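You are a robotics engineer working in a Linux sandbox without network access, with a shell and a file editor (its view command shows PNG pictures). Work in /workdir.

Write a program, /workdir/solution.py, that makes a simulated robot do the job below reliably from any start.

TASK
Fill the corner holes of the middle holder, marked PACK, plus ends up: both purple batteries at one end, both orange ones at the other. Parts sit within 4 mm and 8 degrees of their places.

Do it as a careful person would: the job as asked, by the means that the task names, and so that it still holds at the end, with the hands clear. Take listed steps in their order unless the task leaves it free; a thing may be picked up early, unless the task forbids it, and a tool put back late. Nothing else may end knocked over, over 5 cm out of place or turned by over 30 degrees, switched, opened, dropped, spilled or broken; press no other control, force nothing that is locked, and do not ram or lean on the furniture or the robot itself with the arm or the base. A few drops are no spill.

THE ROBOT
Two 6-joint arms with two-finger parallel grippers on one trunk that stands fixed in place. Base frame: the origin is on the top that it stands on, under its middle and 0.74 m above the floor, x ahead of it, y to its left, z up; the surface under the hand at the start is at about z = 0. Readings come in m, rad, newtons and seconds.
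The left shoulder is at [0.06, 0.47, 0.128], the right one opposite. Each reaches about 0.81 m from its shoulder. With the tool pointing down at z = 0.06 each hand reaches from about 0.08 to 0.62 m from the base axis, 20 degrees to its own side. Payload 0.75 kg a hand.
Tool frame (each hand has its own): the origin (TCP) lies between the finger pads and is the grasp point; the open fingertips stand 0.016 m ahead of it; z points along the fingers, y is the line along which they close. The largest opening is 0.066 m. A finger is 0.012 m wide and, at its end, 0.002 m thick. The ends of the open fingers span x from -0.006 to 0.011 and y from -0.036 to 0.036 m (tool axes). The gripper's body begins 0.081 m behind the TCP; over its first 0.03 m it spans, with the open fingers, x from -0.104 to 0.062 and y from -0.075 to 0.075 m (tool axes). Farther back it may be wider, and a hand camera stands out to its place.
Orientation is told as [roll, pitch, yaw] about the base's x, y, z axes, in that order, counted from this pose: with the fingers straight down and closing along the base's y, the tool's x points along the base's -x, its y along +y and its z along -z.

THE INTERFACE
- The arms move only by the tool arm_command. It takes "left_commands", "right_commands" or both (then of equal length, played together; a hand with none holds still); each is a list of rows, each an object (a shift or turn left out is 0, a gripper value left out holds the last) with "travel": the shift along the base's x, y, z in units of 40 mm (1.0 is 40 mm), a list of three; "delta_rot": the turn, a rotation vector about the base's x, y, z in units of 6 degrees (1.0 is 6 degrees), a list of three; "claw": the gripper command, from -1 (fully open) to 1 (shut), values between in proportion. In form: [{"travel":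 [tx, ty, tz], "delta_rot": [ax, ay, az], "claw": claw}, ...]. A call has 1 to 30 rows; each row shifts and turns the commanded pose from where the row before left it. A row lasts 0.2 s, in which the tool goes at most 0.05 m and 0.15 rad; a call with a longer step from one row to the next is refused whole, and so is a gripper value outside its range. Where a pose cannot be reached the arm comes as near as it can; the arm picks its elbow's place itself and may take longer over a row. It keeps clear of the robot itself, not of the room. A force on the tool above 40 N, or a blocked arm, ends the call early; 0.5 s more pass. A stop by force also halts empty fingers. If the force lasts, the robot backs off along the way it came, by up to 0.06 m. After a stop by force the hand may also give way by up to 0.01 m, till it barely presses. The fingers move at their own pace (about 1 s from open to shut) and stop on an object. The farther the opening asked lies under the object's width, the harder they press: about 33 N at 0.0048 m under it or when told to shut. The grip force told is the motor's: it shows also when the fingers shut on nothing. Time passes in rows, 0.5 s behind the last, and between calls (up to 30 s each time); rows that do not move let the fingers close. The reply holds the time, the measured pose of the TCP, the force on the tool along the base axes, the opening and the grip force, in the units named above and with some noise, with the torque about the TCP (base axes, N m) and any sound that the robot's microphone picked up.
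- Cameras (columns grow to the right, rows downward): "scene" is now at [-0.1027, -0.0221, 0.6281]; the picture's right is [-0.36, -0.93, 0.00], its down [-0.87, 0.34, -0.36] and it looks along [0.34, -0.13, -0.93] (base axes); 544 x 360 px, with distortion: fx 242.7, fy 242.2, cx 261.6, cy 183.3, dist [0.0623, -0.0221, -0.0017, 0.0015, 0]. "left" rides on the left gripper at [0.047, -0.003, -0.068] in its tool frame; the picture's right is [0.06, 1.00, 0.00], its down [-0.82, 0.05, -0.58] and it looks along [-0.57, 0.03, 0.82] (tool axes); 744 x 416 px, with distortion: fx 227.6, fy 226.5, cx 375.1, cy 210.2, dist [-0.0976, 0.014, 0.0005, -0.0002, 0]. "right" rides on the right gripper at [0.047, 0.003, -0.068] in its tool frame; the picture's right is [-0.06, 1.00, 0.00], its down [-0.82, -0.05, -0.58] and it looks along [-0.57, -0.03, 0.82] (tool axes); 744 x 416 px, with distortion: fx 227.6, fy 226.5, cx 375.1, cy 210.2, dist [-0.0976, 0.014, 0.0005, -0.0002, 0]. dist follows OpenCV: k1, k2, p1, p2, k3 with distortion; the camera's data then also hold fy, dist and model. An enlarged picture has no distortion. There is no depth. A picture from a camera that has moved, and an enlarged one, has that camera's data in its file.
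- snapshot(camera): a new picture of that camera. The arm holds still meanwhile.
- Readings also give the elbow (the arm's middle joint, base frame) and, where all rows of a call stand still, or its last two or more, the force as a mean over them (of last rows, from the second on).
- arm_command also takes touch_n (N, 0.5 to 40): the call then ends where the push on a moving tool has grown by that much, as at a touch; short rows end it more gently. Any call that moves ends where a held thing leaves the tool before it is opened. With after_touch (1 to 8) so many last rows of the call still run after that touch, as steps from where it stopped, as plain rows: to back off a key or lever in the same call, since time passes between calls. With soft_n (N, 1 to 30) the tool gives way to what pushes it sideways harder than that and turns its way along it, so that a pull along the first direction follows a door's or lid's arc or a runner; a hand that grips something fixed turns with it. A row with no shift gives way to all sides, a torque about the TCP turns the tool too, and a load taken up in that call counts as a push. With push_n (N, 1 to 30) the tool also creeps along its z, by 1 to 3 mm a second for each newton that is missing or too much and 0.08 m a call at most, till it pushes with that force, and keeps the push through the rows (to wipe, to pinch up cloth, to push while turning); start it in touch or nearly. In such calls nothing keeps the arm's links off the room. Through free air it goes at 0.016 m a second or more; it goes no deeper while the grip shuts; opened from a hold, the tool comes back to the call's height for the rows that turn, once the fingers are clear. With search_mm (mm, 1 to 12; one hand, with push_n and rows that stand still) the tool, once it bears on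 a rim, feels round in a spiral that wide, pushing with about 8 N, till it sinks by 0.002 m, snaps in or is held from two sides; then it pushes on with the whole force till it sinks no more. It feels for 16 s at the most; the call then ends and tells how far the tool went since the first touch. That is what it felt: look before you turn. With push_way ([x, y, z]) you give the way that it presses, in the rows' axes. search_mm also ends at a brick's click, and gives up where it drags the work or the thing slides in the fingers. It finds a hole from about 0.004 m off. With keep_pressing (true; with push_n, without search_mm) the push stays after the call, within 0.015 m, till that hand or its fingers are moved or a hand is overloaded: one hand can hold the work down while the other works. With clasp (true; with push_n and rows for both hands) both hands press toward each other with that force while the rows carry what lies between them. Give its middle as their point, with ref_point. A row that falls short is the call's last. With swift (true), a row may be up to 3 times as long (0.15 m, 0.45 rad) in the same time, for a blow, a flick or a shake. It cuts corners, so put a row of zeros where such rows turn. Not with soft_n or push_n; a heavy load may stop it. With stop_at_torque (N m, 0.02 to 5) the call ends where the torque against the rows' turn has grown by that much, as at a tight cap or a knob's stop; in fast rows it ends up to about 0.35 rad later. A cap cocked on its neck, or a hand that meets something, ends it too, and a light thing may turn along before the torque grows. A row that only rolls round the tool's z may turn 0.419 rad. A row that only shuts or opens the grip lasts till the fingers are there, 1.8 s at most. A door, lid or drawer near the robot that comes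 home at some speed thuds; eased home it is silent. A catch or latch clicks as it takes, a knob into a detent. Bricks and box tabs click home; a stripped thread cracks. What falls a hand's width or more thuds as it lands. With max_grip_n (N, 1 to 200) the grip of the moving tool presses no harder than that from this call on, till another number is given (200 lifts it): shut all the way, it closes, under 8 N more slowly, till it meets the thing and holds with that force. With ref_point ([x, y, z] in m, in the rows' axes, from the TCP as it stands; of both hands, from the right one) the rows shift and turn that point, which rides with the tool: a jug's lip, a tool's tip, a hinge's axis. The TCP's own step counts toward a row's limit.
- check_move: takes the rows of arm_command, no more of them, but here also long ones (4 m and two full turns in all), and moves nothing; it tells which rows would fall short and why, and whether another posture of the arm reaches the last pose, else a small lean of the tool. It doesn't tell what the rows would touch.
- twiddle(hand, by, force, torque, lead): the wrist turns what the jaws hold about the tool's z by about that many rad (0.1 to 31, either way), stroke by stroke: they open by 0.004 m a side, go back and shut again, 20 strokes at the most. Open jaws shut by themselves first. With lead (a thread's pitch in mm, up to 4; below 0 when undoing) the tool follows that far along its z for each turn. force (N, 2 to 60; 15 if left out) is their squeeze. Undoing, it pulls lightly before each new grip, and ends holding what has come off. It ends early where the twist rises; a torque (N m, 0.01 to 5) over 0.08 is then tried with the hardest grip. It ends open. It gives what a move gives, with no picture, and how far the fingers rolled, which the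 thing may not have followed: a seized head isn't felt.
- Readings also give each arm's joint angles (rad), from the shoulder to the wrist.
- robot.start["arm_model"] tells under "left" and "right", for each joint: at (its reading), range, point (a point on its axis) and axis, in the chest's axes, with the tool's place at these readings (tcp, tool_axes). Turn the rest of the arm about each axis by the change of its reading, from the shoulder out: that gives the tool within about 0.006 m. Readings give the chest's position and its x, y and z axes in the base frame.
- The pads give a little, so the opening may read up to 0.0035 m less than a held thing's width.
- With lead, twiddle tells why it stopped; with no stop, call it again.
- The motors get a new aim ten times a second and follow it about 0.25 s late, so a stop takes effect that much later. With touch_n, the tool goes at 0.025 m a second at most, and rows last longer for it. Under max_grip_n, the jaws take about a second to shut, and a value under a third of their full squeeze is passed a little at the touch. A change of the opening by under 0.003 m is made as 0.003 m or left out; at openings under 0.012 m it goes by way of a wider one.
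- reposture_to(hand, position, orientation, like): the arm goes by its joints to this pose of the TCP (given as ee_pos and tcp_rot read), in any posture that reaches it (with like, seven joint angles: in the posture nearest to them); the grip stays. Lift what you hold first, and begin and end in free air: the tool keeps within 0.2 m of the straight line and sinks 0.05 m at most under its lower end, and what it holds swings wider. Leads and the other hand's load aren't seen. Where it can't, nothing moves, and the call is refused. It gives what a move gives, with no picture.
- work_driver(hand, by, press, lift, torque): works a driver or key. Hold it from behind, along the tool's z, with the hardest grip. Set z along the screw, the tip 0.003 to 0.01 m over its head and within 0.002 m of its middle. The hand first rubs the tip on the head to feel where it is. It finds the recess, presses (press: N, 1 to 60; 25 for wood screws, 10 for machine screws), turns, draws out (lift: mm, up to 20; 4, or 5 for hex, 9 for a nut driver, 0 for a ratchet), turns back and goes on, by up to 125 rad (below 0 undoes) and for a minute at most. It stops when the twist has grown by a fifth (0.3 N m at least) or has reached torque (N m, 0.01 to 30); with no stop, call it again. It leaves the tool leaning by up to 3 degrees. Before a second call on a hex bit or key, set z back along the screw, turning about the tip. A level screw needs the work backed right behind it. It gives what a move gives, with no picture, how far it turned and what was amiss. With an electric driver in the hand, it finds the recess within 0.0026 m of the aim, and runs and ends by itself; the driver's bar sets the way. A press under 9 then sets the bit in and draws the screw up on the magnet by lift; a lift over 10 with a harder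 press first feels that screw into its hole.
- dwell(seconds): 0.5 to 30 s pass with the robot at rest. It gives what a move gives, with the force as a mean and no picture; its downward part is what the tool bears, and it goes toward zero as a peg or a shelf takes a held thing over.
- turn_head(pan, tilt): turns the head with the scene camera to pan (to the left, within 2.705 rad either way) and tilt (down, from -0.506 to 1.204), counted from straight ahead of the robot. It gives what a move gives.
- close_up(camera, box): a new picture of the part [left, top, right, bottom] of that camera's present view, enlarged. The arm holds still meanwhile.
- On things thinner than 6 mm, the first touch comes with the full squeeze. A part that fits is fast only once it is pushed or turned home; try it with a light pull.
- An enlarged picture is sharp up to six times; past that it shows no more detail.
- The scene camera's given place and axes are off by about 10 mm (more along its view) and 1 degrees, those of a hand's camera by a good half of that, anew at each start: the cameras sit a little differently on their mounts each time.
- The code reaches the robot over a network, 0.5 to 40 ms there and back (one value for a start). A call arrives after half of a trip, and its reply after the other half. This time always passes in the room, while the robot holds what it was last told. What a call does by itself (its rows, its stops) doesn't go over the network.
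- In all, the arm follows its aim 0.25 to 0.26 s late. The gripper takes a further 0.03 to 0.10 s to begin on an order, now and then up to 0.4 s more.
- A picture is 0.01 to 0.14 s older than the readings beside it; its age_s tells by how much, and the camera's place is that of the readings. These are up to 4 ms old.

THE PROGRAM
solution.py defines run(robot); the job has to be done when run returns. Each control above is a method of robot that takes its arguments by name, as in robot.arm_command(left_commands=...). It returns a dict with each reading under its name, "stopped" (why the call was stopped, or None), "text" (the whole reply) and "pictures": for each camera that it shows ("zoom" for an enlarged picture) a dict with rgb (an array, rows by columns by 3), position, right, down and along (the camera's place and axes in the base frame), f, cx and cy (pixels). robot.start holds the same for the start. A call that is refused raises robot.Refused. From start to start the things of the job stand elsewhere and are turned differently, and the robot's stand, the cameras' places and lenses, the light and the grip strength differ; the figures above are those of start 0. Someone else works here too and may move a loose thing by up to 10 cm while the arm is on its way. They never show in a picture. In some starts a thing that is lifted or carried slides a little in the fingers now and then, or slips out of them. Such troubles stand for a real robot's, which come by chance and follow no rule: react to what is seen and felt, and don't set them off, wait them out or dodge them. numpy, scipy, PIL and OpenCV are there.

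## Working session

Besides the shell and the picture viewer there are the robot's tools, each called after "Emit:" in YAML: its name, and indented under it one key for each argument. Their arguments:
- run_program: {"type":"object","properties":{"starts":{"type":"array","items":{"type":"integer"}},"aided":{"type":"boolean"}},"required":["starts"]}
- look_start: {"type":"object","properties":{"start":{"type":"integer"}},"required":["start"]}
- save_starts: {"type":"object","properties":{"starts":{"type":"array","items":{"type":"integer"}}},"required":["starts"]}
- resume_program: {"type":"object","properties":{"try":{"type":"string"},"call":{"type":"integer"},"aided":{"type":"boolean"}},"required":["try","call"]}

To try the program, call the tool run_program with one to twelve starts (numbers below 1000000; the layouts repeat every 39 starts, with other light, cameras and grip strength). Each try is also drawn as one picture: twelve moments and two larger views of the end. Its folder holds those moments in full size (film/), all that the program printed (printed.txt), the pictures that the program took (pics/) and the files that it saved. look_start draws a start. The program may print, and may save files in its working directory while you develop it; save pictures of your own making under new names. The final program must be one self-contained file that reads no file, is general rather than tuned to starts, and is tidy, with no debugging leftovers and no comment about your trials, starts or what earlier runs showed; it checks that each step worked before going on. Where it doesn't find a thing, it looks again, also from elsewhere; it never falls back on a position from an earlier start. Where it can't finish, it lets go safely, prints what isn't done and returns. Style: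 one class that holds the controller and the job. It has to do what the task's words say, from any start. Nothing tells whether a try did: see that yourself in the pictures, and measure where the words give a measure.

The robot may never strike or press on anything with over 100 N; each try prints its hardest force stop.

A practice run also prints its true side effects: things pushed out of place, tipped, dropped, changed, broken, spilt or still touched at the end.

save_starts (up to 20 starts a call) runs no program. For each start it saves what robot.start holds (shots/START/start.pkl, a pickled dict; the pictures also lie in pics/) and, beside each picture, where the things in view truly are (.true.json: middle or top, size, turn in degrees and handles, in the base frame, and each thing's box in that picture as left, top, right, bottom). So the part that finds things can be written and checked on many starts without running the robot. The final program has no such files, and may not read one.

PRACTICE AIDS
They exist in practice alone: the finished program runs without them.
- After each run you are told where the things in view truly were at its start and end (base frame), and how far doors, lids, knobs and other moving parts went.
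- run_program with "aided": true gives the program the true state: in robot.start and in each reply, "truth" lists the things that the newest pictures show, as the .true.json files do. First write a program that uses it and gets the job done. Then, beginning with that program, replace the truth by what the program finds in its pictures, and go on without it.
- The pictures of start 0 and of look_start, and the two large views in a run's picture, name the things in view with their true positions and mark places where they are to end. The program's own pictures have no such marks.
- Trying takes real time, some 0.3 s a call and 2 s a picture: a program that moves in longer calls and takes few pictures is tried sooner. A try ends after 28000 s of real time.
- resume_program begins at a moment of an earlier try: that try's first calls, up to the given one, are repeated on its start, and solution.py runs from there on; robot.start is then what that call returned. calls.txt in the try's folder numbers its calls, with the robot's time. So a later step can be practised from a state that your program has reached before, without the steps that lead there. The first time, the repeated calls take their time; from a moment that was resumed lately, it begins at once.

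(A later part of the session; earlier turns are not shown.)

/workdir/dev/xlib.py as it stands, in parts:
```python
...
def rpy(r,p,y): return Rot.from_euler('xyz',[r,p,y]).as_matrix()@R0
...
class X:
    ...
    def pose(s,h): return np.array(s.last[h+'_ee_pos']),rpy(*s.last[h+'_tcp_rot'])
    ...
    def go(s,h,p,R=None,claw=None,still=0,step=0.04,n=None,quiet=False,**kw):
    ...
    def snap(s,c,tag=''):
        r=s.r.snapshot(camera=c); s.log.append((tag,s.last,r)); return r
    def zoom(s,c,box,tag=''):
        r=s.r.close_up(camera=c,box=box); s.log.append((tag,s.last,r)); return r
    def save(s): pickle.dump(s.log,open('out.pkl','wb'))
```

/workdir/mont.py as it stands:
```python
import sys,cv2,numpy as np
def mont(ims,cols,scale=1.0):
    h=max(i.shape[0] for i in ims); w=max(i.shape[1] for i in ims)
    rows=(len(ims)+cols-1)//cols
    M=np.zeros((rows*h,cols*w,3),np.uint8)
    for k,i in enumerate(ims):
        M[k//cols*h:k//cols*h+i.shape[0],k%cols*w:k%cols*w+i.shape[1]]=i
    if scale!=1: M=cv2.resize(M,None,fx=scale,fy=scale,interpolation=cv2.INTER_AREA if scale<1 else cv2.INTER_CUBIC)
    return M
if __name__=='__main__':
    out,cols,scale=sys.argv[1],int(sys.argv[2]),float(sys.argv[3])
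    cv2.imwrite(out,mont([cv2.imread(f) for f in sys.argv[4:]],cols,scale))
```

View /tmp/m.png

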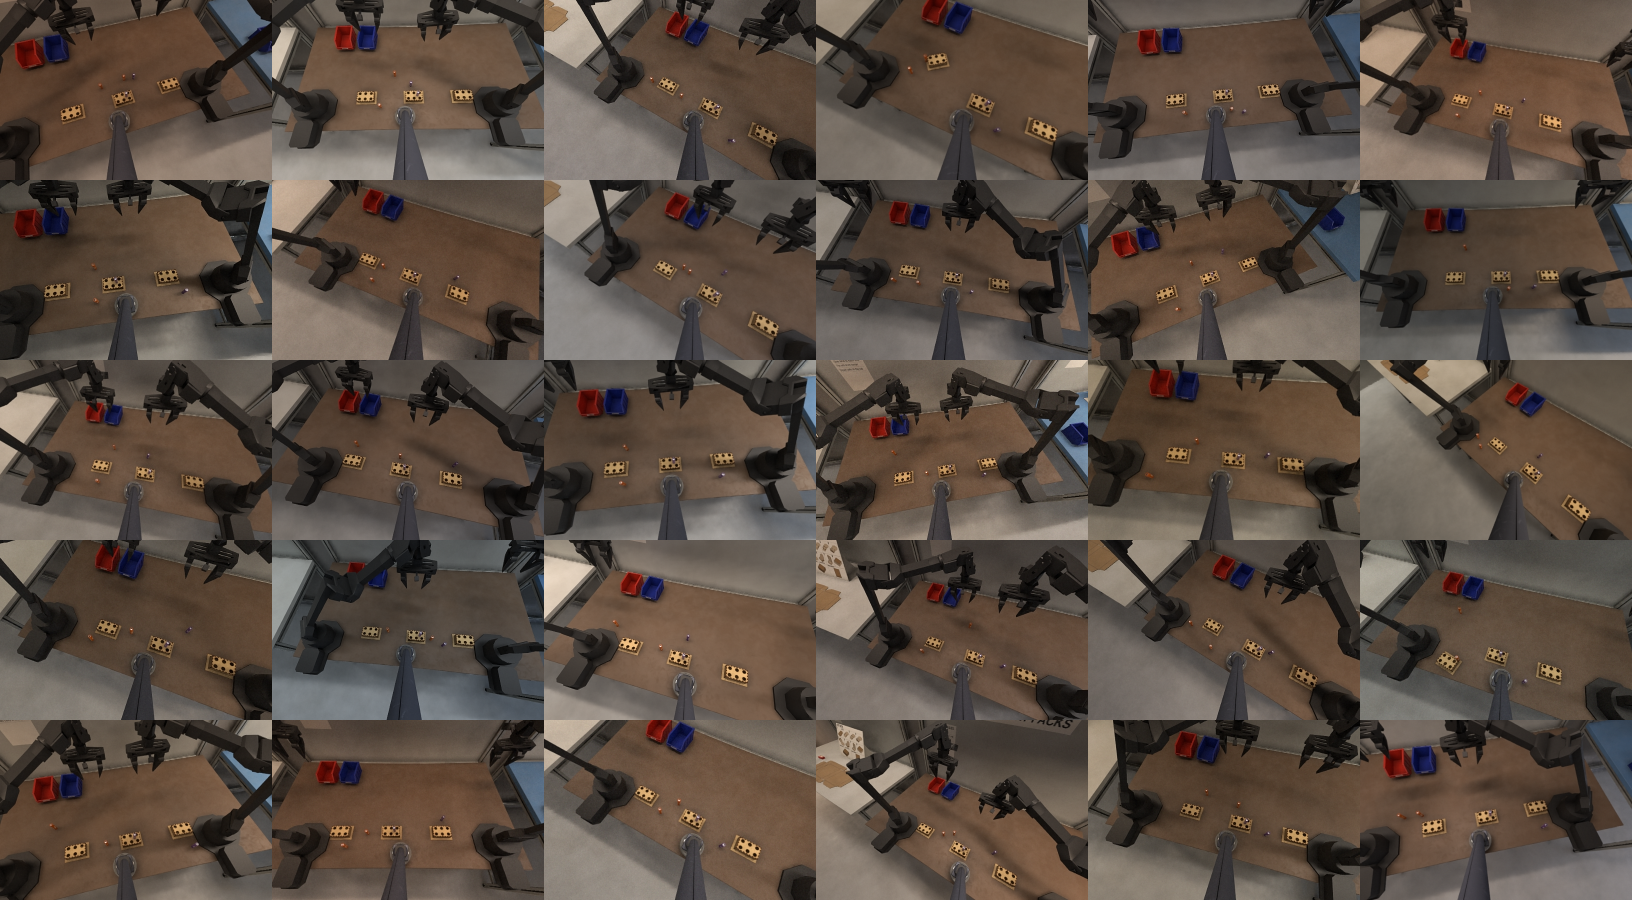

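Emit:
run_program:
  starts: [2]
  aided: true

```text
start 2: the program ran to its end; ended at 19 s after 27 calls; force stops 0; side effects: none; picture: runs/006_start2/film.png
truly, at the start (base frame, m): purple battery middle [0.111, -0.068, 0.056], turned -70.0 degrees; purple battery middle [0.211, -0.139, 0.025], turned -169.0 degrees; orange battery middle [0.219, -0.086, 0.025], turned -1.0 degrees; orange battery middle [0.205, 0.045, 0.025], turned 176.0 degrees; small stock bin middle [0.5, 0.23, 0.035], turned -93.0 degrees; pack holder middle [0.11, -0.05, 0.015], turned -90.0 degrees; lithium rack middle [0.11, 0.21, 0.015], turned -90.0 degrees; alkaline rack middle [0.11, -0.31, 0.015], turned -90.0 degrees; small stock bin middle [0.5, 0.37, 0.035], turned -88.0 degrees
truly, at the end (base frame, m): purple battery middle [0.111, -0.068, 0.056], turned -70.0 degrees; purple battery middle [0.211, -0.139, 0.025], turned -169.0 degrees; orange battery middle [0.219, -0.086, 0.025], turned -1.0 degrees; orange battery middle [0.205, 0.045, 0.025], turned 176.0 degrees; lithium rack middle [0.11, 0.21, 0.015], turned -90.0 degrees; pack holder middle [0.11, -0.05, 0.015], turned -90.0 degrees; small stock bin middle [0.5, 0.23, 0.035], turned -93.0 degrees; alkaline rack middle [0.11, -0.31, 0.015], turned -90.0 degrees; small stock bin middle [0.5, 0.37, 0.035], turned -88.0 degrees
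t=1.6 right cmd [ 0.38 -0.3   0.22] err mm [-1.9 -0.1  2. ] deg [ 0.3 -0.3 -0.1] F [-0.2, 0.2, 3.2] w 0.066 0.0 
t=4.5 left cmd [0.2  0.25 0.2 ] err mm [1.9 0.8 5.9] deg [0.1 1.4 0.6] F [3.2, -3.8, 2.2] w 0.066 0.0 
t=5.8 left cmd [0.11 0.21 0.12] err mm [0.1 2.9 9. ] deg [-0.5  0.9  0.1] F [0.5, -0.3, 3.0] w 0.066 0.1 
t=6.8 left cmd [0.11 0.21 0.07] err mm [0.5 1.8 9.5] deg [-0.6  0.9  0.2] F [-0.2, -0.8, 3.0] w 0.066 0.1 
t=9.8 left cmd [0.13 0.21 0.07] err mm [-2.2  4.   5.8] deg [-0.3 -0.5 -0.4] F [-1.3, 4.3, -0.9] w 0.066 0.0 
t=10.6 left cmd [0.15 0.21 0.06] err mm [-1.4  6.   7.1] deg [-0.  -0.4 -0.1] F [-1.4, 3.3, -0.7] w 0.066 0.1 
t=12.2 left cmd [0.3  0.1  0.12] err mm [-2.3  3.4  5.7] deg [-0.  -0.4 -0.1] F [-4.0, 5.8, -2.3] w 0.066 0.1 
t=13.6 left cmd [0.3  0.1  0.12] err mm [-2.   2.7  6.1] deg [-0.  -0.3 -0.2] F [-3.2, 5.4, -2.2] w 0.066 0.0 
t=15.4 left cmd [0.3  0.1  0.12] err mm [-1.5  2.1  6.1] deg [-0.2 -0.4 -0.2] F [-1.1, 0.2, 1.0] w 0.033 0.0 
t=17.0 left cmd [0.3  0.1  0.12] err mm [-1.2  2.2  6.1] deg [-0.4 -0.2 -0.3] F [-2.3, 2.9, -0.5] w 0.015 0.2 
t=18.6 left cmd [0.3  0.1  0.12] err mm [-0.6  2.7  6.1] deg [-0.3 -0.3  0.3] F [-1.2, 2.2, -0.6] w 0.0 23.2
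```

```bash
cd /workdir/runs/006_start2/pics; python3 /workdir/mont.py /tmp/m.png 2 1 $(ls *zoom.png)
```

```text
(no output)
```

View /tmp/m.png

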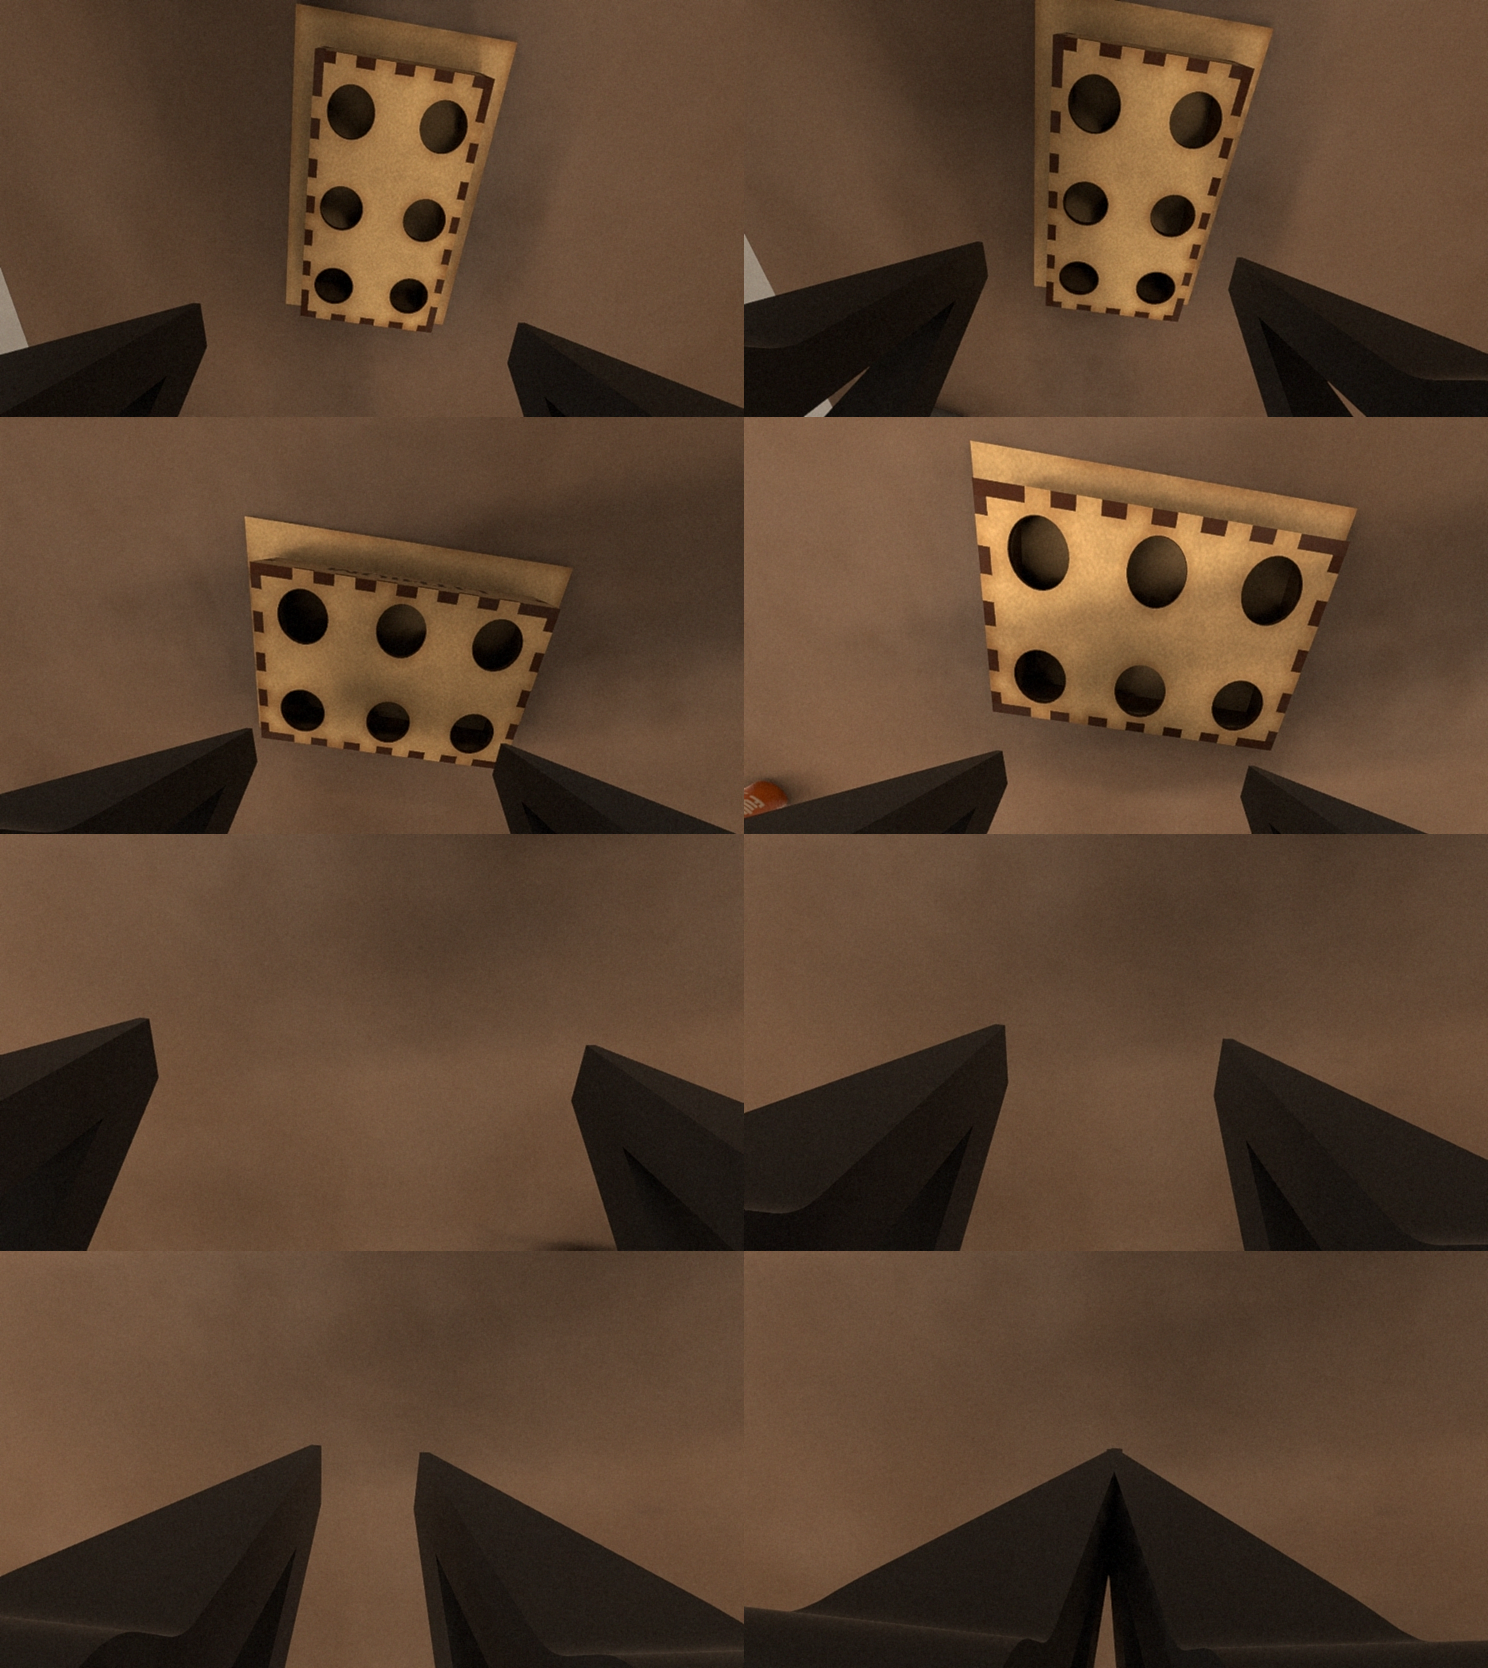

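```bash
cd /workdir; cat > dev/geo1.py <<'E'
import pickle,cv2,numpy as np
from scipy.optimize import least_squares
from scipy.spatial.transform import Rotation as Rot
np.set_printoptions(precision=4,suppress=True,linewidth=160)
L=pickle.load(open('runs/006_start2/out.pkl','rb'))
Z=[r['pictures']['zoom'] for t,l,r in L if t=='h' and 'zoom' in r['pictures']]
print({k:v for k,v in Z[0].items() if k!='rgb'})
guess=[[(351,111),(443,127),(341,208),(424,220),(333,285),(408,296)],
[(350,103),(451,120),(341,203),(428,215),(334,277),(411,288)],
[(302,199),(401,213),(497,228),(302,293),(388,304),(471,316)],
[(294,135),(412,155),(527,173),(295,259),(395,274),(493,288)]]
def cam(p): return np.array([p['right'],p['down'],p['along']]),p['position']
def hit(p,uv,R,c,z=0.03):
    d=np.c_[(uv[:,0]-p['cx'])/p['f'],(uv[:,1]-p['cy'])/p['f'],np.ones(len(uv))]@R
    return c+d*((z-c[2])/d[:,2])[:,None]
from scipy.ndimage import map_coordinates
outs=[]
for p,g in zip(Z,guess):
    G=cv2.GaussianBlur(p['rgb'].astype(np.float32)[...,0],(0,0),1.0)
    R,c=cam(p); g=np.array(g,float)
    W=hit(p,g,R,c); ij=np.round((W[:,:2]-W[:,:2].mean(0))/[0.015,0.03]); 
    E=[]
    for k,(u,v) in enumerate(g):
        for a in np.arange(0,6.28,0.1):
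            s=np.arange(8,48,0.25); pr=map_coordinates(G,[v+s*np.sin(a),u+s*np.cos(a)],order=1)
            d=np.gradient(pr); i=np.argmax(d>0.7*d.max()); i+=np.argmax(d[i:i+10]); E.append((u+s[i]*np.cos(a),v+s[i]*np.sin(a),k))
    E=np.array(E); k=E[:,2].astype(int)
    def res(x):
        R2=R@Rot.from_rotvec(x[:3]).as_matrix().T
        W=hit(p,E[:,:2],R2,c+x[3:6])[:,:2]-[0.11,0.21]
        return (np.linalg.norm(W-ij[k]*[x[6],0.03],axis=1)-x[7])*1e3
    x0=np.r_[0,0,0,[0.11,0.21]-W[:,:2].mean(0),0,0.015,0.008]
    s=least_squares(res,x0,loss='soft_l1',f_scale=0.1,x_scale=0.01); x=s.x
    print(np.degrees(x[:3]),x[3:]*1e3,np.median(abs(s.fun)))
    R2=R@Rot.from_rotvec(x[:3]).as_matrix().T; c2=c+x[3:6]
    X,Y=np.meshgrid(np.arange(-45,45.01,0.125),np.arange(-60,60.01,0.125),indexing='ij')
    q=(np.stack([X/1e3+0.11,Y/1e3+0.21,0*X+0.03],-1)-c2)@R2.T
    o=cv2.remap(p['rgb'],(p['cx']+p['f']*q[...,0]/q[...,2]).astype(np.float32),(p['cy']+p['f']*q[...,1]/q[...,2]).astype(np.float32),cv2.INTER_CUBIC)
    outs.append(o)
np.save('/tmp/ortho.npy',np.array(outs))
o=np.median(outs,0).astype(np.uint8)[...,::-1].copy()
cv2.imwrite('/tmp/m.png',o)
E
python3 dev/geo1.py
```

```text
{'position': array([0.1084, 0.2599, 0.1957]), 'right': array([ 0.9978,  0.0637, -0.0169]), 'down': array([ 0.0616, -0.8118,  0.5806]), 'along': array([ 0.0233, -0.5805, -0.814 ]), 'f': 471.1, 'cx': 369.3, 'cy': 388.9, 'age_s': 0.036}
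[-2.0682 -0.0588  4.2341] [-7.0881  2.7358  5.8699 14.9635  7.6136] 0.05249198420443192
[-2.055  -0.0537  4.259 ] [-7.4302  1.641   5.6912 14.9685  7.6164] 0.04744692310877695
[-2.1488  0.4912  4.2063] [-8.8463 -4.6523  7.9861 15.0142  7.6207] 0.040539111077917286
[-2.0197  0.3542  4.2382] [-8.6807 -4.9766  7.7007 15.015   7.6562] 0.03622737174977875
```

View /tmp/m.png

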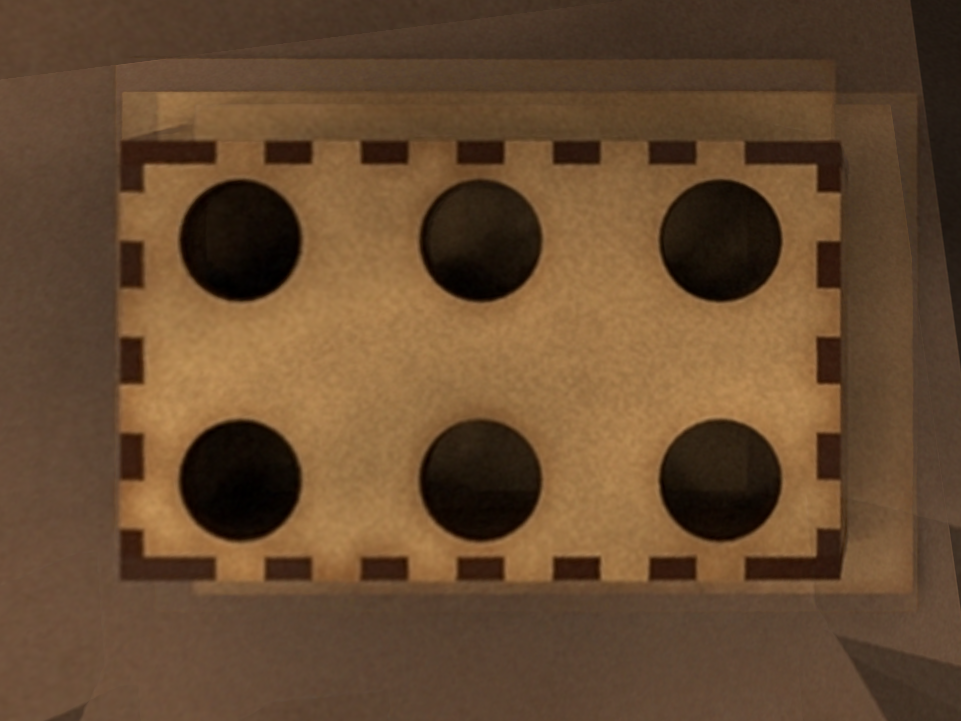

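```bash
cd /workdir
python3 - <<'E'
import pickle,numpy as np
from scipy.spatial.transform import Rotation as Rot
np.set_printoptions(precision=4,suppress=True,linewidth=200)
for s in range(0,14):
    st=pickle.load(open(f'shots/{s}/start.pkl','rb'))
    for h in ('left','right'):
        p=st['pictures'][h]; R=Rot.from_euler('xyz',st[h+'_tcp_rot']).as_matrix()@np.diag([-1.,1,-1])
        C=np.array([p['right'],p['down'],p['along']])
        print(s,h,R.T@(p['position']-st[h+'_ee_pos']),(C@R)[0],(C@R)[2],p['f'],p['fy'],p['cx'],p['cy'],p['dist'][:2],p['rgb'].shape)
    p=st['pictures']['scene']; print('   scene',p['f'],p['cx'],p['cy'],p['dist'][:2],p['rgb'].shape, st['arm_model']['left']['point'][1],st['chest position'])
E
```

```text
0 left [ 0.0478 -0.002  -0.0668] [ 0.0614  0.998  -0.0001] [-0.5743  0.0354  0.818 ] 227.6 226.5 375.1 210.2 [-0.0976  0.014 ] (416, 744, 3)
0 right [ 0.046   0.0036 -0.0678] [-0.0583  0.9983 -0.0007] [-0.5738 -0.033   0.8184] 227.6 226.5 375.1 210.2 [-0.0976  0.014 ] (416, 744, 3)
   scene 242.7 261.6 183.3 [ 0.0623 -0.0221] (360, 544, 3) [0.06, 0.47, 0.0] [-0.0001, 0.0, 0.128]
1 left [ 0.0472 -0.0021 -0.0675] [0.0608 0.9982 0.0001] [-0.5751  0.0348  0.8174] 227.6 226.5 375.1 210.2 [-0.0976  0.014 ] (416, 744, 3)
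1 right [ 0.0463  0.0031 -0.0682] [-0.059   0.9982 -0.0004] [-0.5751 -0.0337  0.8174] 227.6 226.5 375.1 210.2 [-0.0976  0.014 ] (416, 744, 3)
   scene 255.8 261.6 183.3 [ 0.0623 -0.0221] (360, 544, 3) [0.06, 0.47, 0.0] [0.0, 0.0002, 0.1281]
2 left [ 0.0467 -0.0031 -0.0675] [ 0.06    0.9981 -0.0016] [-0.5744  0.0359  0.8179] 227.6 226.5 375.1 210.2 [-0.0976  0.014 ] (416, 744, 3)
2 right [ 0.0476  0.0022 -0.0681] [-0.058   0.9983 -0.0012] [-0.5734 -0.0323  0.8187] 227.6 226.5 375.1 210.2 [-0.0976  0.014 ] (416, 744, 3)
   scene 247.7 261.6 183.3 [ 0.0623 -0.0221] (360, 544, 3) [0.06, 0.47, 0.0] [0.0, -0.0001, 0.1282]
3 left [ 0.0464 -0.0033 -0.0671] [ 0.0584  0.9983 -0.0006] [-0.5746  0.0341  0.8176] 227.6 226.5 375.1 210.2 [-0.0976  0.014 ] (416, 744, 3)
3 right [ 0.0472  0.0018 -0.0679] [-0.06    0.9982  0.0003] [-0.5732 -0.0347  0.8187] 227.6 226.5 375.1 210.2 [-0.0976  0.014 ] (416, 744, 3)
   scene 239.5 261.6 183.3 [ 0.0623 -0.0221] (360, 544, 3) [0.06, 0.47, 0.0] [-0.0001, 0.0, 0.1279]
4 left [ 0.0475 -0.003  -0.0678] [ 0.0586  0.9983 -0.0003] [-0.575   0.0341  0.8175] 227.6 226.5 375.1 210.2 [-0.0976  0.014 ] (416, 744, 3)
4 right [ 0.0479  0.0027 -0.0679] [-0.0591  0.9983 -0.0017] [-0.5742 -0.0326  0.818 ] 227.6 226.5 375.1 210.2 [-0.0976  0.014 ] (416, 744, 3)
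   scene 237.8 261.6 183.3 [ 0.0623 -0.0221] (360, 544, 3) [0.06, 0.47, 0.0] [-0.0001, 0.0001, 0.1279]
5 left [ 0.0463 -0.0029 -0.0676] [ 0.0589  0.9982 -0.0014] [-0.5733  0.0349  0.8185] 227.6 226.5 375.1 210.2 [-0.0976  0.014 ] (416, 744, 3)
5 right [ 0.0466  0.0018 -0.0681] [-0.0609  0.9982 -0.0011] [-0.5739 -0.0341  0.8182] 227.6 226.5 375.1 210.2 [-0.0976  0.014 ] (416, 744, 3)
   scene 280.5 261.6 183.3 [ 0.0623 -0.0221] (360, 544, 3) [0.06, 0.47, 0.0] [-0.0, 0.0001, 0.1281]
6 left [ 0.0455 -0.003  -0.0663] [0.0602 0.9982 0.0001] [-0.5751  0.0347  0.8174] 227.6 226.5 375.1 210.2 [-0.0976  0.014 ] (416, 744, 3)
6 right [ 0.0469  0.0017 -0.0676] [-0.0603  0.9982  0.0001] [-0.5742 -0.0347  0.8179] 227.6 226.5 375.1 210.2 [-0.0976  0.014 ] (416, 744, 3)
   scene 232.4 261.6 183.3 [ 0.0623 -0.0221] (360, 544, 3) [0.06, 0.47, 0.0] [-0.0001, 0.0001, 0.1279]
7 left [ 0.0468 -0.0021 -0.0676] [0.0608 0.9981 0.0004] [-0.5727  0.0346  0.8191] 227.6 226.5 375.1 210.2 [-0.0976  0.014 ] (416, 744, 3)
7 right [ 0.0462  0.0028 -0.0681] [-0.0582  0.9983  0.0006] [-0.574  -0.034   0.8183] 227.6 226.5 375.1 210.2 [-0.0976  0.014 ] (416, 744, 3)
   scene 214.4 261.6 183.3 [ 0.0623 -0.0221] (360, 544, 3) [0.06, 0.47, 0.0] [-0.0001, 0.0001, 0.1279]
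8 left [ 0.0473 -0.0021 -0.0675] [ 0.058   0.9984 -0.0005] [-0.5742  0.0337  0.818 ] 227.6 226.5 375.1 210.2 [-0.0976  0.014 ] (416, 744, 3)
8 right [ 0.0467  0.0037 -0.0678] [-0.0602  0.9981  0.0001] [-0.5745 -0.0347  0.8178] 227.6 226.5 375.1 210.2 [-0.0976  0.014 ] (416, 744, 3)
   scene 271.7 261.6 183.3 [ 0.0623 -0.0221] (360, 544, 3) [0.06, 0.47, 0.0] [-0.0, 0.0001, 0.128]
9 left [ 0.0475 -0.0031 -0.0675] [ 0.0596  0.9982 -0.002 ] [-0.5727  0.0359  0.819 ] 227.6 226.5 375.1 210.2 [-0.0976  0.014 ] (416, 744, 3)
9 right [ 0.0478  0.0036 -0.0676] [-0.0616  0.9981 -0.0007] [-0.574  -0.0348  0.8181] 227.6 226.5 375.1 210.2 [-0.0976  0.014 ] (416, 744, 3)
   scene 235.4 261.6 183.3 [ 0.0623 -0.0221] (360, 544, 3) [0.06, 0.47, 0.0] [0.0001, 0.0001, 0.1281]
10 left [ 0.0479 -0.0025 -0.0676] [0.0606 0.9982 0.0007] [-0.5746  0.0342  0.8177] 227.6 226.5 375.1 210.2 [-0.0976  0.014 ] (416, 744, 3)
10 right [ 0.0472  0.0035 -0.068 ] [-0.0589  0.9983  0.0017] [-0.5742 -0.0353  0.8179] 227.6 226.5 375.1 210.2 [-0.0976  0.014 ] (416, 744, 3)
   scene 256.1 261.6 183.3 [ 0.0623 -0.0221] (360, 544, 3) [0.06, 0.47, 0.0] [0.0001, -0.0, 0.128]
11 left [ 0.0466 -0.0032 -0.0675] [ 0.061   0.9982 -0.0023] [-0.5721  0.0369  0.8192] 227.6 226.5 375.1 210.2 [-0.0976  0.014 ] (416, 744, 3)
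11 right [ 0.0468  0.0018 -0.0682] [-0.06    0.9982 -0.0015] [-0.5719 -0.0332  0.8197] 227.6 226.5 375.1 210.2 [-0.0976  0.014 ] (416, 744, 3)
   scene 232.7 261.6 183.3 [ 0.0623 -0.0221] (360, 544, 3) [0.06, 0.47, 0.0] [-0.0, -0.0001, 0.1279]
12 left [ 0.0466 -0.0034 -0.0676] [ 0.0589  0.9983 -0.0017] [-0.5721  0.0352  0.8194] 227.6 226.5 375.1 210.2 [-0.0976  0.014 ] (416, 744, 3)
12 right [ 0.0472  0.0017 -0.0677] [-0.061   0.9981 -0.0007] [-0.5735 -0.0345  0.8184] 227.6 226.5 375.1 210.2 [-0.0976  0.014 ] (416, 744, 3)
   scene 221.2 261.6 183.3 [ 0.0623 -0.0221] (360, 544, 3) [0.06, 0.47, 0.0] [-0.0001, -0.0001, 0.128]
13 left [ 0.0464 -0.0025 -0.0677] [ 0.0603  0.9982 -0.0025] [-0.5749  0.0368  0.8174] 227.6 226.5 375.1 210.2 [-0.0976  0.014 ] (416, 744, 3)
13 right [ 0.0462  0.0019 -0.0675] [-0.0607  0.9982 -0.0024] [-0.5742 -0.0329  0.818 ] 227.6 226.5 375.1 210.2 [-0.0976  0.014 ] (416, 744, 3)
   scene 231.4 261.6 183.3 [ 0.0623 -0.0221] (360, 544, 3) [0.06, 0.47, 0.0] [0.0, -0.0, 0.128]
```

```bash
cd /workdir; cat > dev/geo2.py <<'E'
import pickle,cv2,numpy as np
from scipy.optimize import least_squares
from scipy.spatial.transform import Rotation as Rot
np.set_printoptions(precision=4,suppress=True,linewidth=160)
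L=pickle.load(open('runs/006_start2/out.pkl','rb'))
R0=np.diag([-1.,1,-1])
for t,l,r in L[::2]:
    p=list(r['pictures'].values())[0]
    R=Rot.from_euler('xyz',l['left_tcp_rot']).as_matrix()@R0
    C=np.array([p['right'],p['down'],p['along']])
    print(R.T@(p['position']-l['left_ee_pos']),(C@R)[0],(C@R)[2], [k for k in r if k not in('pictures',)])
Z=[(l,r['pictures']['zoom']) for t,l,r in L if t=='f' and 'zoom' in r['pictures']]
for l,p in Z[:3]:
    g=cv2.GaussianBlur(p['rgb'].astype(np.float32)[...,0],(0,0),1)
    m=(g<72).astype(np.uint8); m[:150]=0
    cs,_=cv2.findContours(m,cv2.RETR_EXTERNAL,cv2.CHAIN_APPROX_NONE)
    print(l['left_gripper_width'],p['f'],p['cx'],p['cy'])
    for c in sorted(cs,key=cv2.contourArea)[-2:]:
        print(cv2.approxPolyDP(c,1.6,True)[:,0].tolist())
E
python3 dev/geo2.py
```

```text
[ 0.0465 -0.0027 -0.0673] [0.062  0.9981 0.0002] [-0.5729  0.0355  0.8188] ['stopped', 'text', 'taken', 'truth']
[ 0.0464 -0.0023 -0.0675] [0.0608 0.9982 0.001 ] [-0.5725  0.0341  0.8192] ['stopped', 'text', 'taken', 'truth']
[ 0.0465 -0.0031 -0.0676] [ 0.061   0.9981 -0.0011] [-0.573   0.036   0.8187] ['stopped', 'text', 'taken', 'truth']
[ 0.0466 -0.0035 -0.0674] [ 0.0618  0.9981 -0.0013] [-0.5743  0.0366  0.8178] ['stopped', 'text', 'taken', 'truth']
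[ 0.0466 -0.0033 -0.0677] [ 0.0616  0.9981 -0.001 ] [-0.5742  0.0362  0.8179] ['stopped', 'text', 'taken', 'truth']
[ 0.0467 -0.0034 -0.0675] [ 0.0625  0.9981 -0.0012] [-0.5742  0.037   0.8179] ['stopped', 'text', 'taken', 'truth']
[ 0.0465 -0.0032 -0.0677] [ 0.0622  0.998  -0.002 ] [-0.5727  0.0374  0.819 ] ['stopped', 'text', 'taken', 'truth']
[ 0.0466 -0.0033 -0.0679] [ 0.0604  0.9981 -0.0013] [-0.5735  0.0357  0.8184] ['stopped', 'text', 'taken', 'truth']
0.066 648.0 381.6 302.2
[[587, 211], [571, 267], [607, 381], [614, 411], [604, 412], [588, 408], [558, 408], [546, 413], [545, 416], [743, 416], [743, 269], [595, 211]]
[[148, 185], [138, 184], [0, 221], [0, 416], [86, 416], [157, 245]]
0.033 648.0 381.6 302.2
[[478, 206], [470, 265], [500, 416], [743, 416], [743, 325], [489, 205]]
[[260, 191], [250, 190], [0, 279], [0, 416], [215, 416], [263, 251]]
0.015 648.0 381.6 302.2
[[420, 202], [414, 261], [435, 416], [743, 416], [743, 372], [431, 202]]
[[320, 195], [310, 194], [0, 325], [0, 416], [284, 416], [320, 253]]
```

```bash
cd /workdir; cat > dev/kin.py <<'E'
class Kin:
    def __init__(s,model,chest):
        k=[0,1,3,4,5,6]; s.k=k
        s.at=np.array(model['at'])[k]; s.pt=np.array(model['point'])[k]+chest; s.ax=np.array(model['axis'])[k]
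        s.ax/=np.linalg.norm(s.ax,axis=1)[:,None]
        s.p=np.array(model['tcp'])+chest; s.R=Rot.from_matrix(np.array(model['tool_axes']).T).as_matrix(); s.rng=np.array(model['range'])[k]
    def fk(s,q,jac=False):
        A=np.eye(3); b=np.zeros(3); ax=[];pt=[]
        for i in range(6):
            ax.append(A@s.ax[i]); pt.append(A@s.pt[i]+b)
            M=Rot.from_rotvec(s.ax[i]*(q[i]-s.at[i])).as_matrix()
            b=b+A@(s.pt[i]-M@s.pt[i]); A=A@M
        p=A@s.p+b; R=A@s.R
        if jac:
            ax=np.array(ax); return p,R,np.c_[np.cross(ax,p-np.array(pt)),ax].T
        return p,R
    def ik(s,p,R,q):
        q=np.array(q,float)
        for _ in range(30):
            a,A,J=s.fk(q,True); e=np.r_[p-a,Rot.from_matrix(R@A.T).as_rotvec()]
            if abs(e).max()<1e-7: break
            d=np.linalg.solve(J.T@J+1e-8*np.eye(6),J.T@e); q+=d*min(1,0.3/abs(d).max())
        return q
E
cat > dev/e3.py <<'E'
def run(robot):
    x=X(robot); h='left'
    K=Kin(robot.start['arm_model'][h],np.array([0,0,0.128]))
    x.go('right',[0.38,-0.3,0.22],rpy(0,0,0))
    x.go(h,[0.2,0.15,0.2],rpy(0,0,0))
    x.go(h,[0.125,-0.02,0.13],rpy(0,0,0))
    def q(): return K.ik(*x.pose(h),np.array(x.last[h+'_joint angles'])[K.k])
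    print(q(),x.last[h+'_joint angles'])
    qc=K.ik(*x.cmd[h],q()); D=[]
    def step(d,still=0):
        nonlocal qc
        qc=qc+d; x.go(h,*K.fk(qc),quiet=True,still=still); D.append((x.last['t'],qc.copy(),q(),x.last[h+'_ft_force']))
    for j in range(6):
        for d in [1]*6+[-1]*10+[1]*4:
            step(np.eye(6)[j]*d*0.004)
    for k in range(6):
        x.last=robot.dwell(seconds=2); D.append((x.last['t'],qc.copy(),q(),x.last[h+'_ft_force']))
    pickle.dump(D,open('D.pkl','wb'))
E
cat dev/xlib.py dev/kin.py dev/e3.py > solution.py
```

```text
(no output)
```

Emit:
run_program:
  starts: [3,7]

```text
start 3: the program ran to its end; ended at 104 s after 129 calls; force stops 0; side effects: none; picture: runs/007_start3/film.png
truly, at the start (base frame, m): purple battery middle [0.111, -0.068, 0.056], turned -70.0 degrees; purple battery middle [0.181, -0.036, 0.025], turned -151.0 degrees; orange battery middle [0.058, 0.13, 0.025], turned 99.0 degrees; orange battery middle [0.248, 0.055, 0.025], turned 149.0 degrees; pack holder middle [0.11, -0.05, 0.015], turned -90.0 degrees; small stock bin middle [0.5, 0.23, 0.035], turned -93.0 degrees; lithium rack middle [0.11, 0.21, 0.015], turned -90.0 degrees; alkaline rack middle [0.11, -0.31, 0.015], turned -90.0 degrees; small stock bin middle [0.5, 0.37, 0.035], turned -88.0 degrees
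truly, at the end (base frame, m): purple battery middle [0.111, -0.068, 0.056], turned -70.0 degrees; orange battery middle [0.058, 0.13, 0.025], turned 99.0 degrees; orange battery middle [0.248, 0.055, 0.025], turned 149.0 degrees; pack holder middle [0.11, -0.05, 0.015], turned -90.0 degrees; lithium rack middle [0.11, 0.21, 0.015], turned -90.0 degrees; alkaline rack middle [0.11, -0.31, 0.015], turned -90.0 degrees
t=1.6 right cmd [ 0.38 -0.3   0.22] err mm [ 1.3  1.  -1.2] deg [ 0.1  0.8 -0.1] F [6.5, 3.0, 1.6] w 0.066 0.0 
t=2.9 left cmd [0.2  0.15 0.2 ] err mm [ 0.5 -0.7 -0.7] deg [ 0.4 -0.1 -0.1] F [3.4, -6.5, 1.4] w 0.066 0.1 
t=4.3 left cmd [ 0.125 -0.02   0.13 ] err mm [-1.3  3.6 -0.1] deg [ 0.2 -0.4 -0.3] F [-1.3, 9.0, -1.8] w 0.066 0.1 
[ 1.4435  0.4871  1.2026 -0.0066  1.4539  1.4384] [1.443, 0.489, 0.0, 1.201, -0.007, 1.456, 1.44]

start 7: the program ran to its end; ended at 110 s after 129 calls; force stops 0; side effects: none; picture: runs/007_start7/film.png
truly, at the start (base frame, m): purple battery middle [0.111, -0.018, 0.056], turned -70.0 degrees; purple battery middle [0.196, -0.105, 0.025], turned -155.0 degrees; orange battery middle [0.014, 0.237, 0.025], turned -115.0 degrees; orange battery middle [0.182, 0.159, 0.025], turned -113.0 degrees; small stock bin middle [0.5, 0.28, 0.035], turned -93.0 degrees; small stock bin middle [0.5, 0.42, 0.035], turned -88.0 degrees; lithium rack middle [0.11, 0.26, 0.015], turned -90.0 degrees; alkaline rack middle [0.11, -0.26, 0.015], turned -90.0 degrees; pack holder middle [0.11, 0.0, 0.015], turned -90.0 degrees
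truly, at the end (base frame, m): purple battery middle [0.111, -0.018, 0.056], turned -70.0 degrees; orange battery middle [0.014, 0.237, 0.025], turned -115.0 degrees; orange battery middle [0.182, 0.159, 0.025], turned -113.0 degrees; pack holder middle [0.11, 0.0, 0.015], turned -90.0 degrees; alkaline rack middle [0.11, -0.26, 0.015], turned -90.0 degrees; lithium rack middle [0.11, 0.26, 0.015], turned -90.0 degrees
t=1.6 right cmd [ 0.38 -0.3   0.22] err mm [-2.  -2.6 -1.3] deg [-0.4 -0.   0.3] F [-5.0, -2.7, -3.7] w 0.0659 0.1 
t=3.3 left cmd [0.2  0.15 0.2 ] err mm [-2.5  2.3  0. ] deg [ 0.6 -0.1 -0.2] F [-1.8, 4.5, -2.1] w 0.0659 0.0 
t=4.9 left cmd [ 0.125 -0.02   0.13 ] err mm [ 0.1  4.1 -3.7] deg [ 0.5 -0.4 -0.3] F [-1.4, 7.2, -1.7] w 0.0659 0.0 
[ 1.4406  0.4923  1.2061 -0.0075  1.4512  1.4359] [1.44, 0.492, 0.0, 1.206, -0.009, 1.452, 1.436]
```

```bash
cd /workdir; python3 - <<'E'
import pickle,numpy as np
try:
    import matplotlib; print('mpl ok')
except Exception as e: print(e)
np.set_printoptions(precision=1,suppress=True,linewidth=220)
for r in ['007_start3','007_start7']:
    D=pickle.load(open(f'runs/{r}/D.pkl','rb'))
    qc=np.array([d[1] for d in D]); q=np.array([d[2] for d in D]); e=(qc-q)*1e3
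    for j in range(6): print(j,e[20*j:20*j+20,j])
    print(e[::10].T); print(e[-7:].T)
E
```

```text
No module named 'matplotlib'
0 [ -2.   -4.5  -1.3  -1.7  -2.6  -0.   -4.4  -8.4  -9.1  -7.   -8.   -9.4  -8.5  -8.9 -10.1  -9.   -5.   -0.7  -1.7  -1.8]
1 [  9.9  12.8  15.   11.4  15.3  16.2  12.5   7.6   2.1  -1.9  -5.5  -9.3 -13.3 -16.  -20.  -17.1 -10.2  -7.   -3.3   0.7]
2 [-11.6  -7.9 -10.1 -11.  -12.1  -8.9 -16.  -15.5 -15.6 -21.2 -16.8 -18.7 -16.2 -20.  -22.6 -20.1 -14.3  -9.6  -9.2 -10. ]
3 [14.5 18.5 14.6 18.9 11.6 15.6 11.6  7.5  7.6  3.6 11.9  8.   5.9  1.9 10.1  6.4 10.4 12.4 15.9 19.9]
4 [ 4.5  7.5 11.3  5.9 10.1 11.3  2.4 -5.7 -7.2  0.7 -3.3 -4.9  3.  -1.1  0.1 -4.1 -0.7  6.7 10.5 12.6]
5 [ -2.1  -3.6   0.4  -0.6  -2.4   1.4  -2.6  -5.6  -9.6  -7.1 -11.  -13.1  -9.7  -7.1 -11.1  -9.9  -5.9  -1.8  -3.2   0.8]
[[ -2.   -8.   -2.4  -4.   -4.9  -4.6  -4.9  -4.9  -5.6  -4.5  -4.9  -4.8  -4.9]
 [  8.    6.3   9.9  -5.5   1.9   2.3   1.3   2.3   0.9   1.9   1.7   2.9   2. ]
 [-14.3 -12.2 -13.9 -11.6 -11.6 -16.8 -10.3 -13.2 -11.   -9.6 -13.9 -15.  -12.5]
 [  9.5  11.6  10.6   9.6  10.2  11.4  14.5  11.9  12.4   9.   10.   10.4  10.5]
 [  3.4   2.3   4.3   1.1   4.9   0.7   6.2   4.9   4.5  -3.3  13.5   1.2   0.7]
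 [ -7.1  -3.4  -5.7  -7.3  -8.1  -8.   -8.2  -5.8  -7.   -5.6  -2.1 -11.    0.8]]
[[ -4.9  -4.9  -4.9  -5.   -4.2  -4.1  -4.1]
 [  1.6   2.    1.7   1.3   0.7   1.9   1.9]
 [-12.1 -12.5 -11.6 -10.9 -10.  -11.8 -11.6]
 [ 10.6  10.5  10.5  10.5   8.5   8.2   8.2]
 [ -0.2   0.7   0.2  -0.1  -0.7   2.    1.7]
 [  0.8   0.8   0.8   0.8   1.8   1.9   1.9]]
0 [ 0.2  0.1 -1.2 -0.6 -1.7 -1.  -5.8 -8.1 -8.5 -7.4 -8.8 -8.3 -9.1 -7.8 -9.1 -8.2 -4.2 -0.8 -1.7 -0.4]
1 [  1.6   2.    5.5  -0.6   2.6   1.2  -4.3  -8.3 -12.2 -16.8 -19.9 -22.9 -26.  -30.8 -26.5 -30.  -25.1 -20.  -16.4 -12.5]
2 [ -6.1  -2.1  -4.9  -0.7  -1.    1.2  -3.4  -9.4 -10.6 -11.  -11.4 -10.8 -13.1  -8.7 -11.2  -8.9  -4.2  -6.8  -3.1   0. ]
3 [12.3 16.3 16.3 15.4 14.5 18.5 14.5 10.5  6.8  2.5  8.8  4.8  9.9  6.1 11.   9.  13.  12.1 16.  15.9]
4 [-0.8  5.9  2.   0.1  4.4  4.3  0.5 -1.  -5.3  0.9 -4.  -4.4 -2.6 -7.7  1.3 -2.8  3.4  2.7  7.  -0.8]
5 [  0.6  -2.7   1.3  -3.2   0.8   0.2  -3.4  -7.4  -7.6 -10.2 -10.7 -14.7 -13.7  -9.2  -7.9  -5.7  -1.6  -4.9  -2.9   1.1]
[[  0.2  -8.8  -0.7  -2.2  -2.7  -2.6  -3.1  -3.1  -3.9  -3.9  -4.   -4.1  -4.7]
 [  2.5  -0.1   1.6 -19.9 -12.2 -10.7  -9.4  -9.7  -9.3  -9.2  -7.9  -7.1  -7.9]
 [-15.9 -10.   -6.2  -2.4  -6.1 -11.4  -1.8  -5.8  -5.5  -4.7  -6.2  -7.4  -5.1]
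 [ 10.1  11.6  11.4  12.9  10.   10.9  12.3   8.8  11.7   9.9  11.5  12.7  14.1]
 [  5.7  -0.5  -1.1  -2.3  -0.6  -3.7   2.2   2.   -0.8  -4.   -3.6   1.9  -1.2]
 [ -5.   -2.2  -7.   -3.9  -7.   -6.1  -6.1  -7.7  -3.4  -5.1   0.6 -10.7   0.6]]
[[-4.2 -4.7 -4.6 -4.5 -4.5 -4.5 -4.7]
 [-7.3 -7.9 -6.6 -7.8 -8.1 -8.1 -8.5]
 [-6.5 -5.1 -6.5 -4.3 -3.4 -3.4 -2.8]
 [13.1 14.1 13.9 13.9 13.9 13.9 13.9]
 [-0.6 -1.2  0.9 -0.2 -0.8 -0.7 -1. ]
 [ 1.1  0.6  0.7  0.8  0.8  2.8  2.6]]
```

```bash
cd /workdir
python3 - <<'E'
import numpy as np
np.set_printoptions(precision=4,suppress=True)
C=np.array([[0.0615,0.9981,-0.001],[0,0,0],[-0.574,0.036,0.818]]); C[1]=np.cross(C[2],C[0])
def ray(u,v): return np.array([(u-381.6)/648,(v-302.2)/648,1])@C
def direction(pairs):
    N=[]
    for a,b,m in pairs:
        n=np.cross(ray(*a),ray(*b)); n/=np.linalg.norm(n); n[1]*=m; N.append(n)
    u,s,vt=np.linalg.svd(np.array(N)); d=vt[-1]; return d/-d[2],s
print('outer',direction([((595,211),(743,269),1),((138,184),(0,221),-1),((489,205),(743,325),1),((250,190),(0,279),-1),((431,202),(743,372),1),((310,194),(0,325),-1)]))
print('inner',direction([((571,267),(607,381),1),((157,245),(86,416),-1),((470,265),(500,416),1),((263,251),(215,416),-1),((414,261),(435,416),1),((320,253),(284,416),-1)]))
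E
cat > dev/e4.py <<'E'
def proj(p,P):
    R=np.array([p['right'],p['down'],p['along']]); q=R@(np.array(P)-p['position'])
    return p['cx']+p['f']*q[0]/q[2], p['cy']+p['f']*q[1]/q[2]
def run(robot):
    x=X(robot)
    def both(h,tag,P,half=90):
        p=x.snap(h,tag)['pictures'][h]
        u,v=proj(p,P)
        x.zoom(h,[int(u-half*1.79),int(max(v-half,0)),int(u+half*1.79),int(max(v-half,0)+2*half)],tag)
    for h,s in (('left',1),('right',-1)):
        x.go(h,[0.33,s*0.15,0.15],rpy(0,0,0)); x.zoom(h,[248,110,496,249],'f')
    B=[0.228,0.146,0.03]
    x.go('left',[0.228,0.146,0.12],rpy(0,0,0)); both('left','b',B,45)
    x.go('left',[0.228,0.146,0.075],rpy(0,0,0)); both('left','b',B,45)
    B=np.array([0.169,-0.264,0.007]); a=np.array([np.cos(-0.5),np.sin(-0.5),0])
    for d in (-0.02,0.04,0.11):
        x.go('right',B+a*d+[0,0,0.06],rpy(0,0,-0.5)); both('right','l',B,45)
    x.go('right',B+a*0.01+[0,0,0.07],rpy(0,0,-0.5+np.pi*0.98)); both('right','l',B,45)
    x.save()
E
cat dev/xlib.py dev/e4.py > solution.py
```

```text
outer (array([ 0.2097,  0.4363, -1.    ]), array([2.4449, 0.1493, 0.003 ]))
inner (array([-0.3483,  0.1004, -1.    ]), array([2.4323, 0.2896, 0.005 ]))
```

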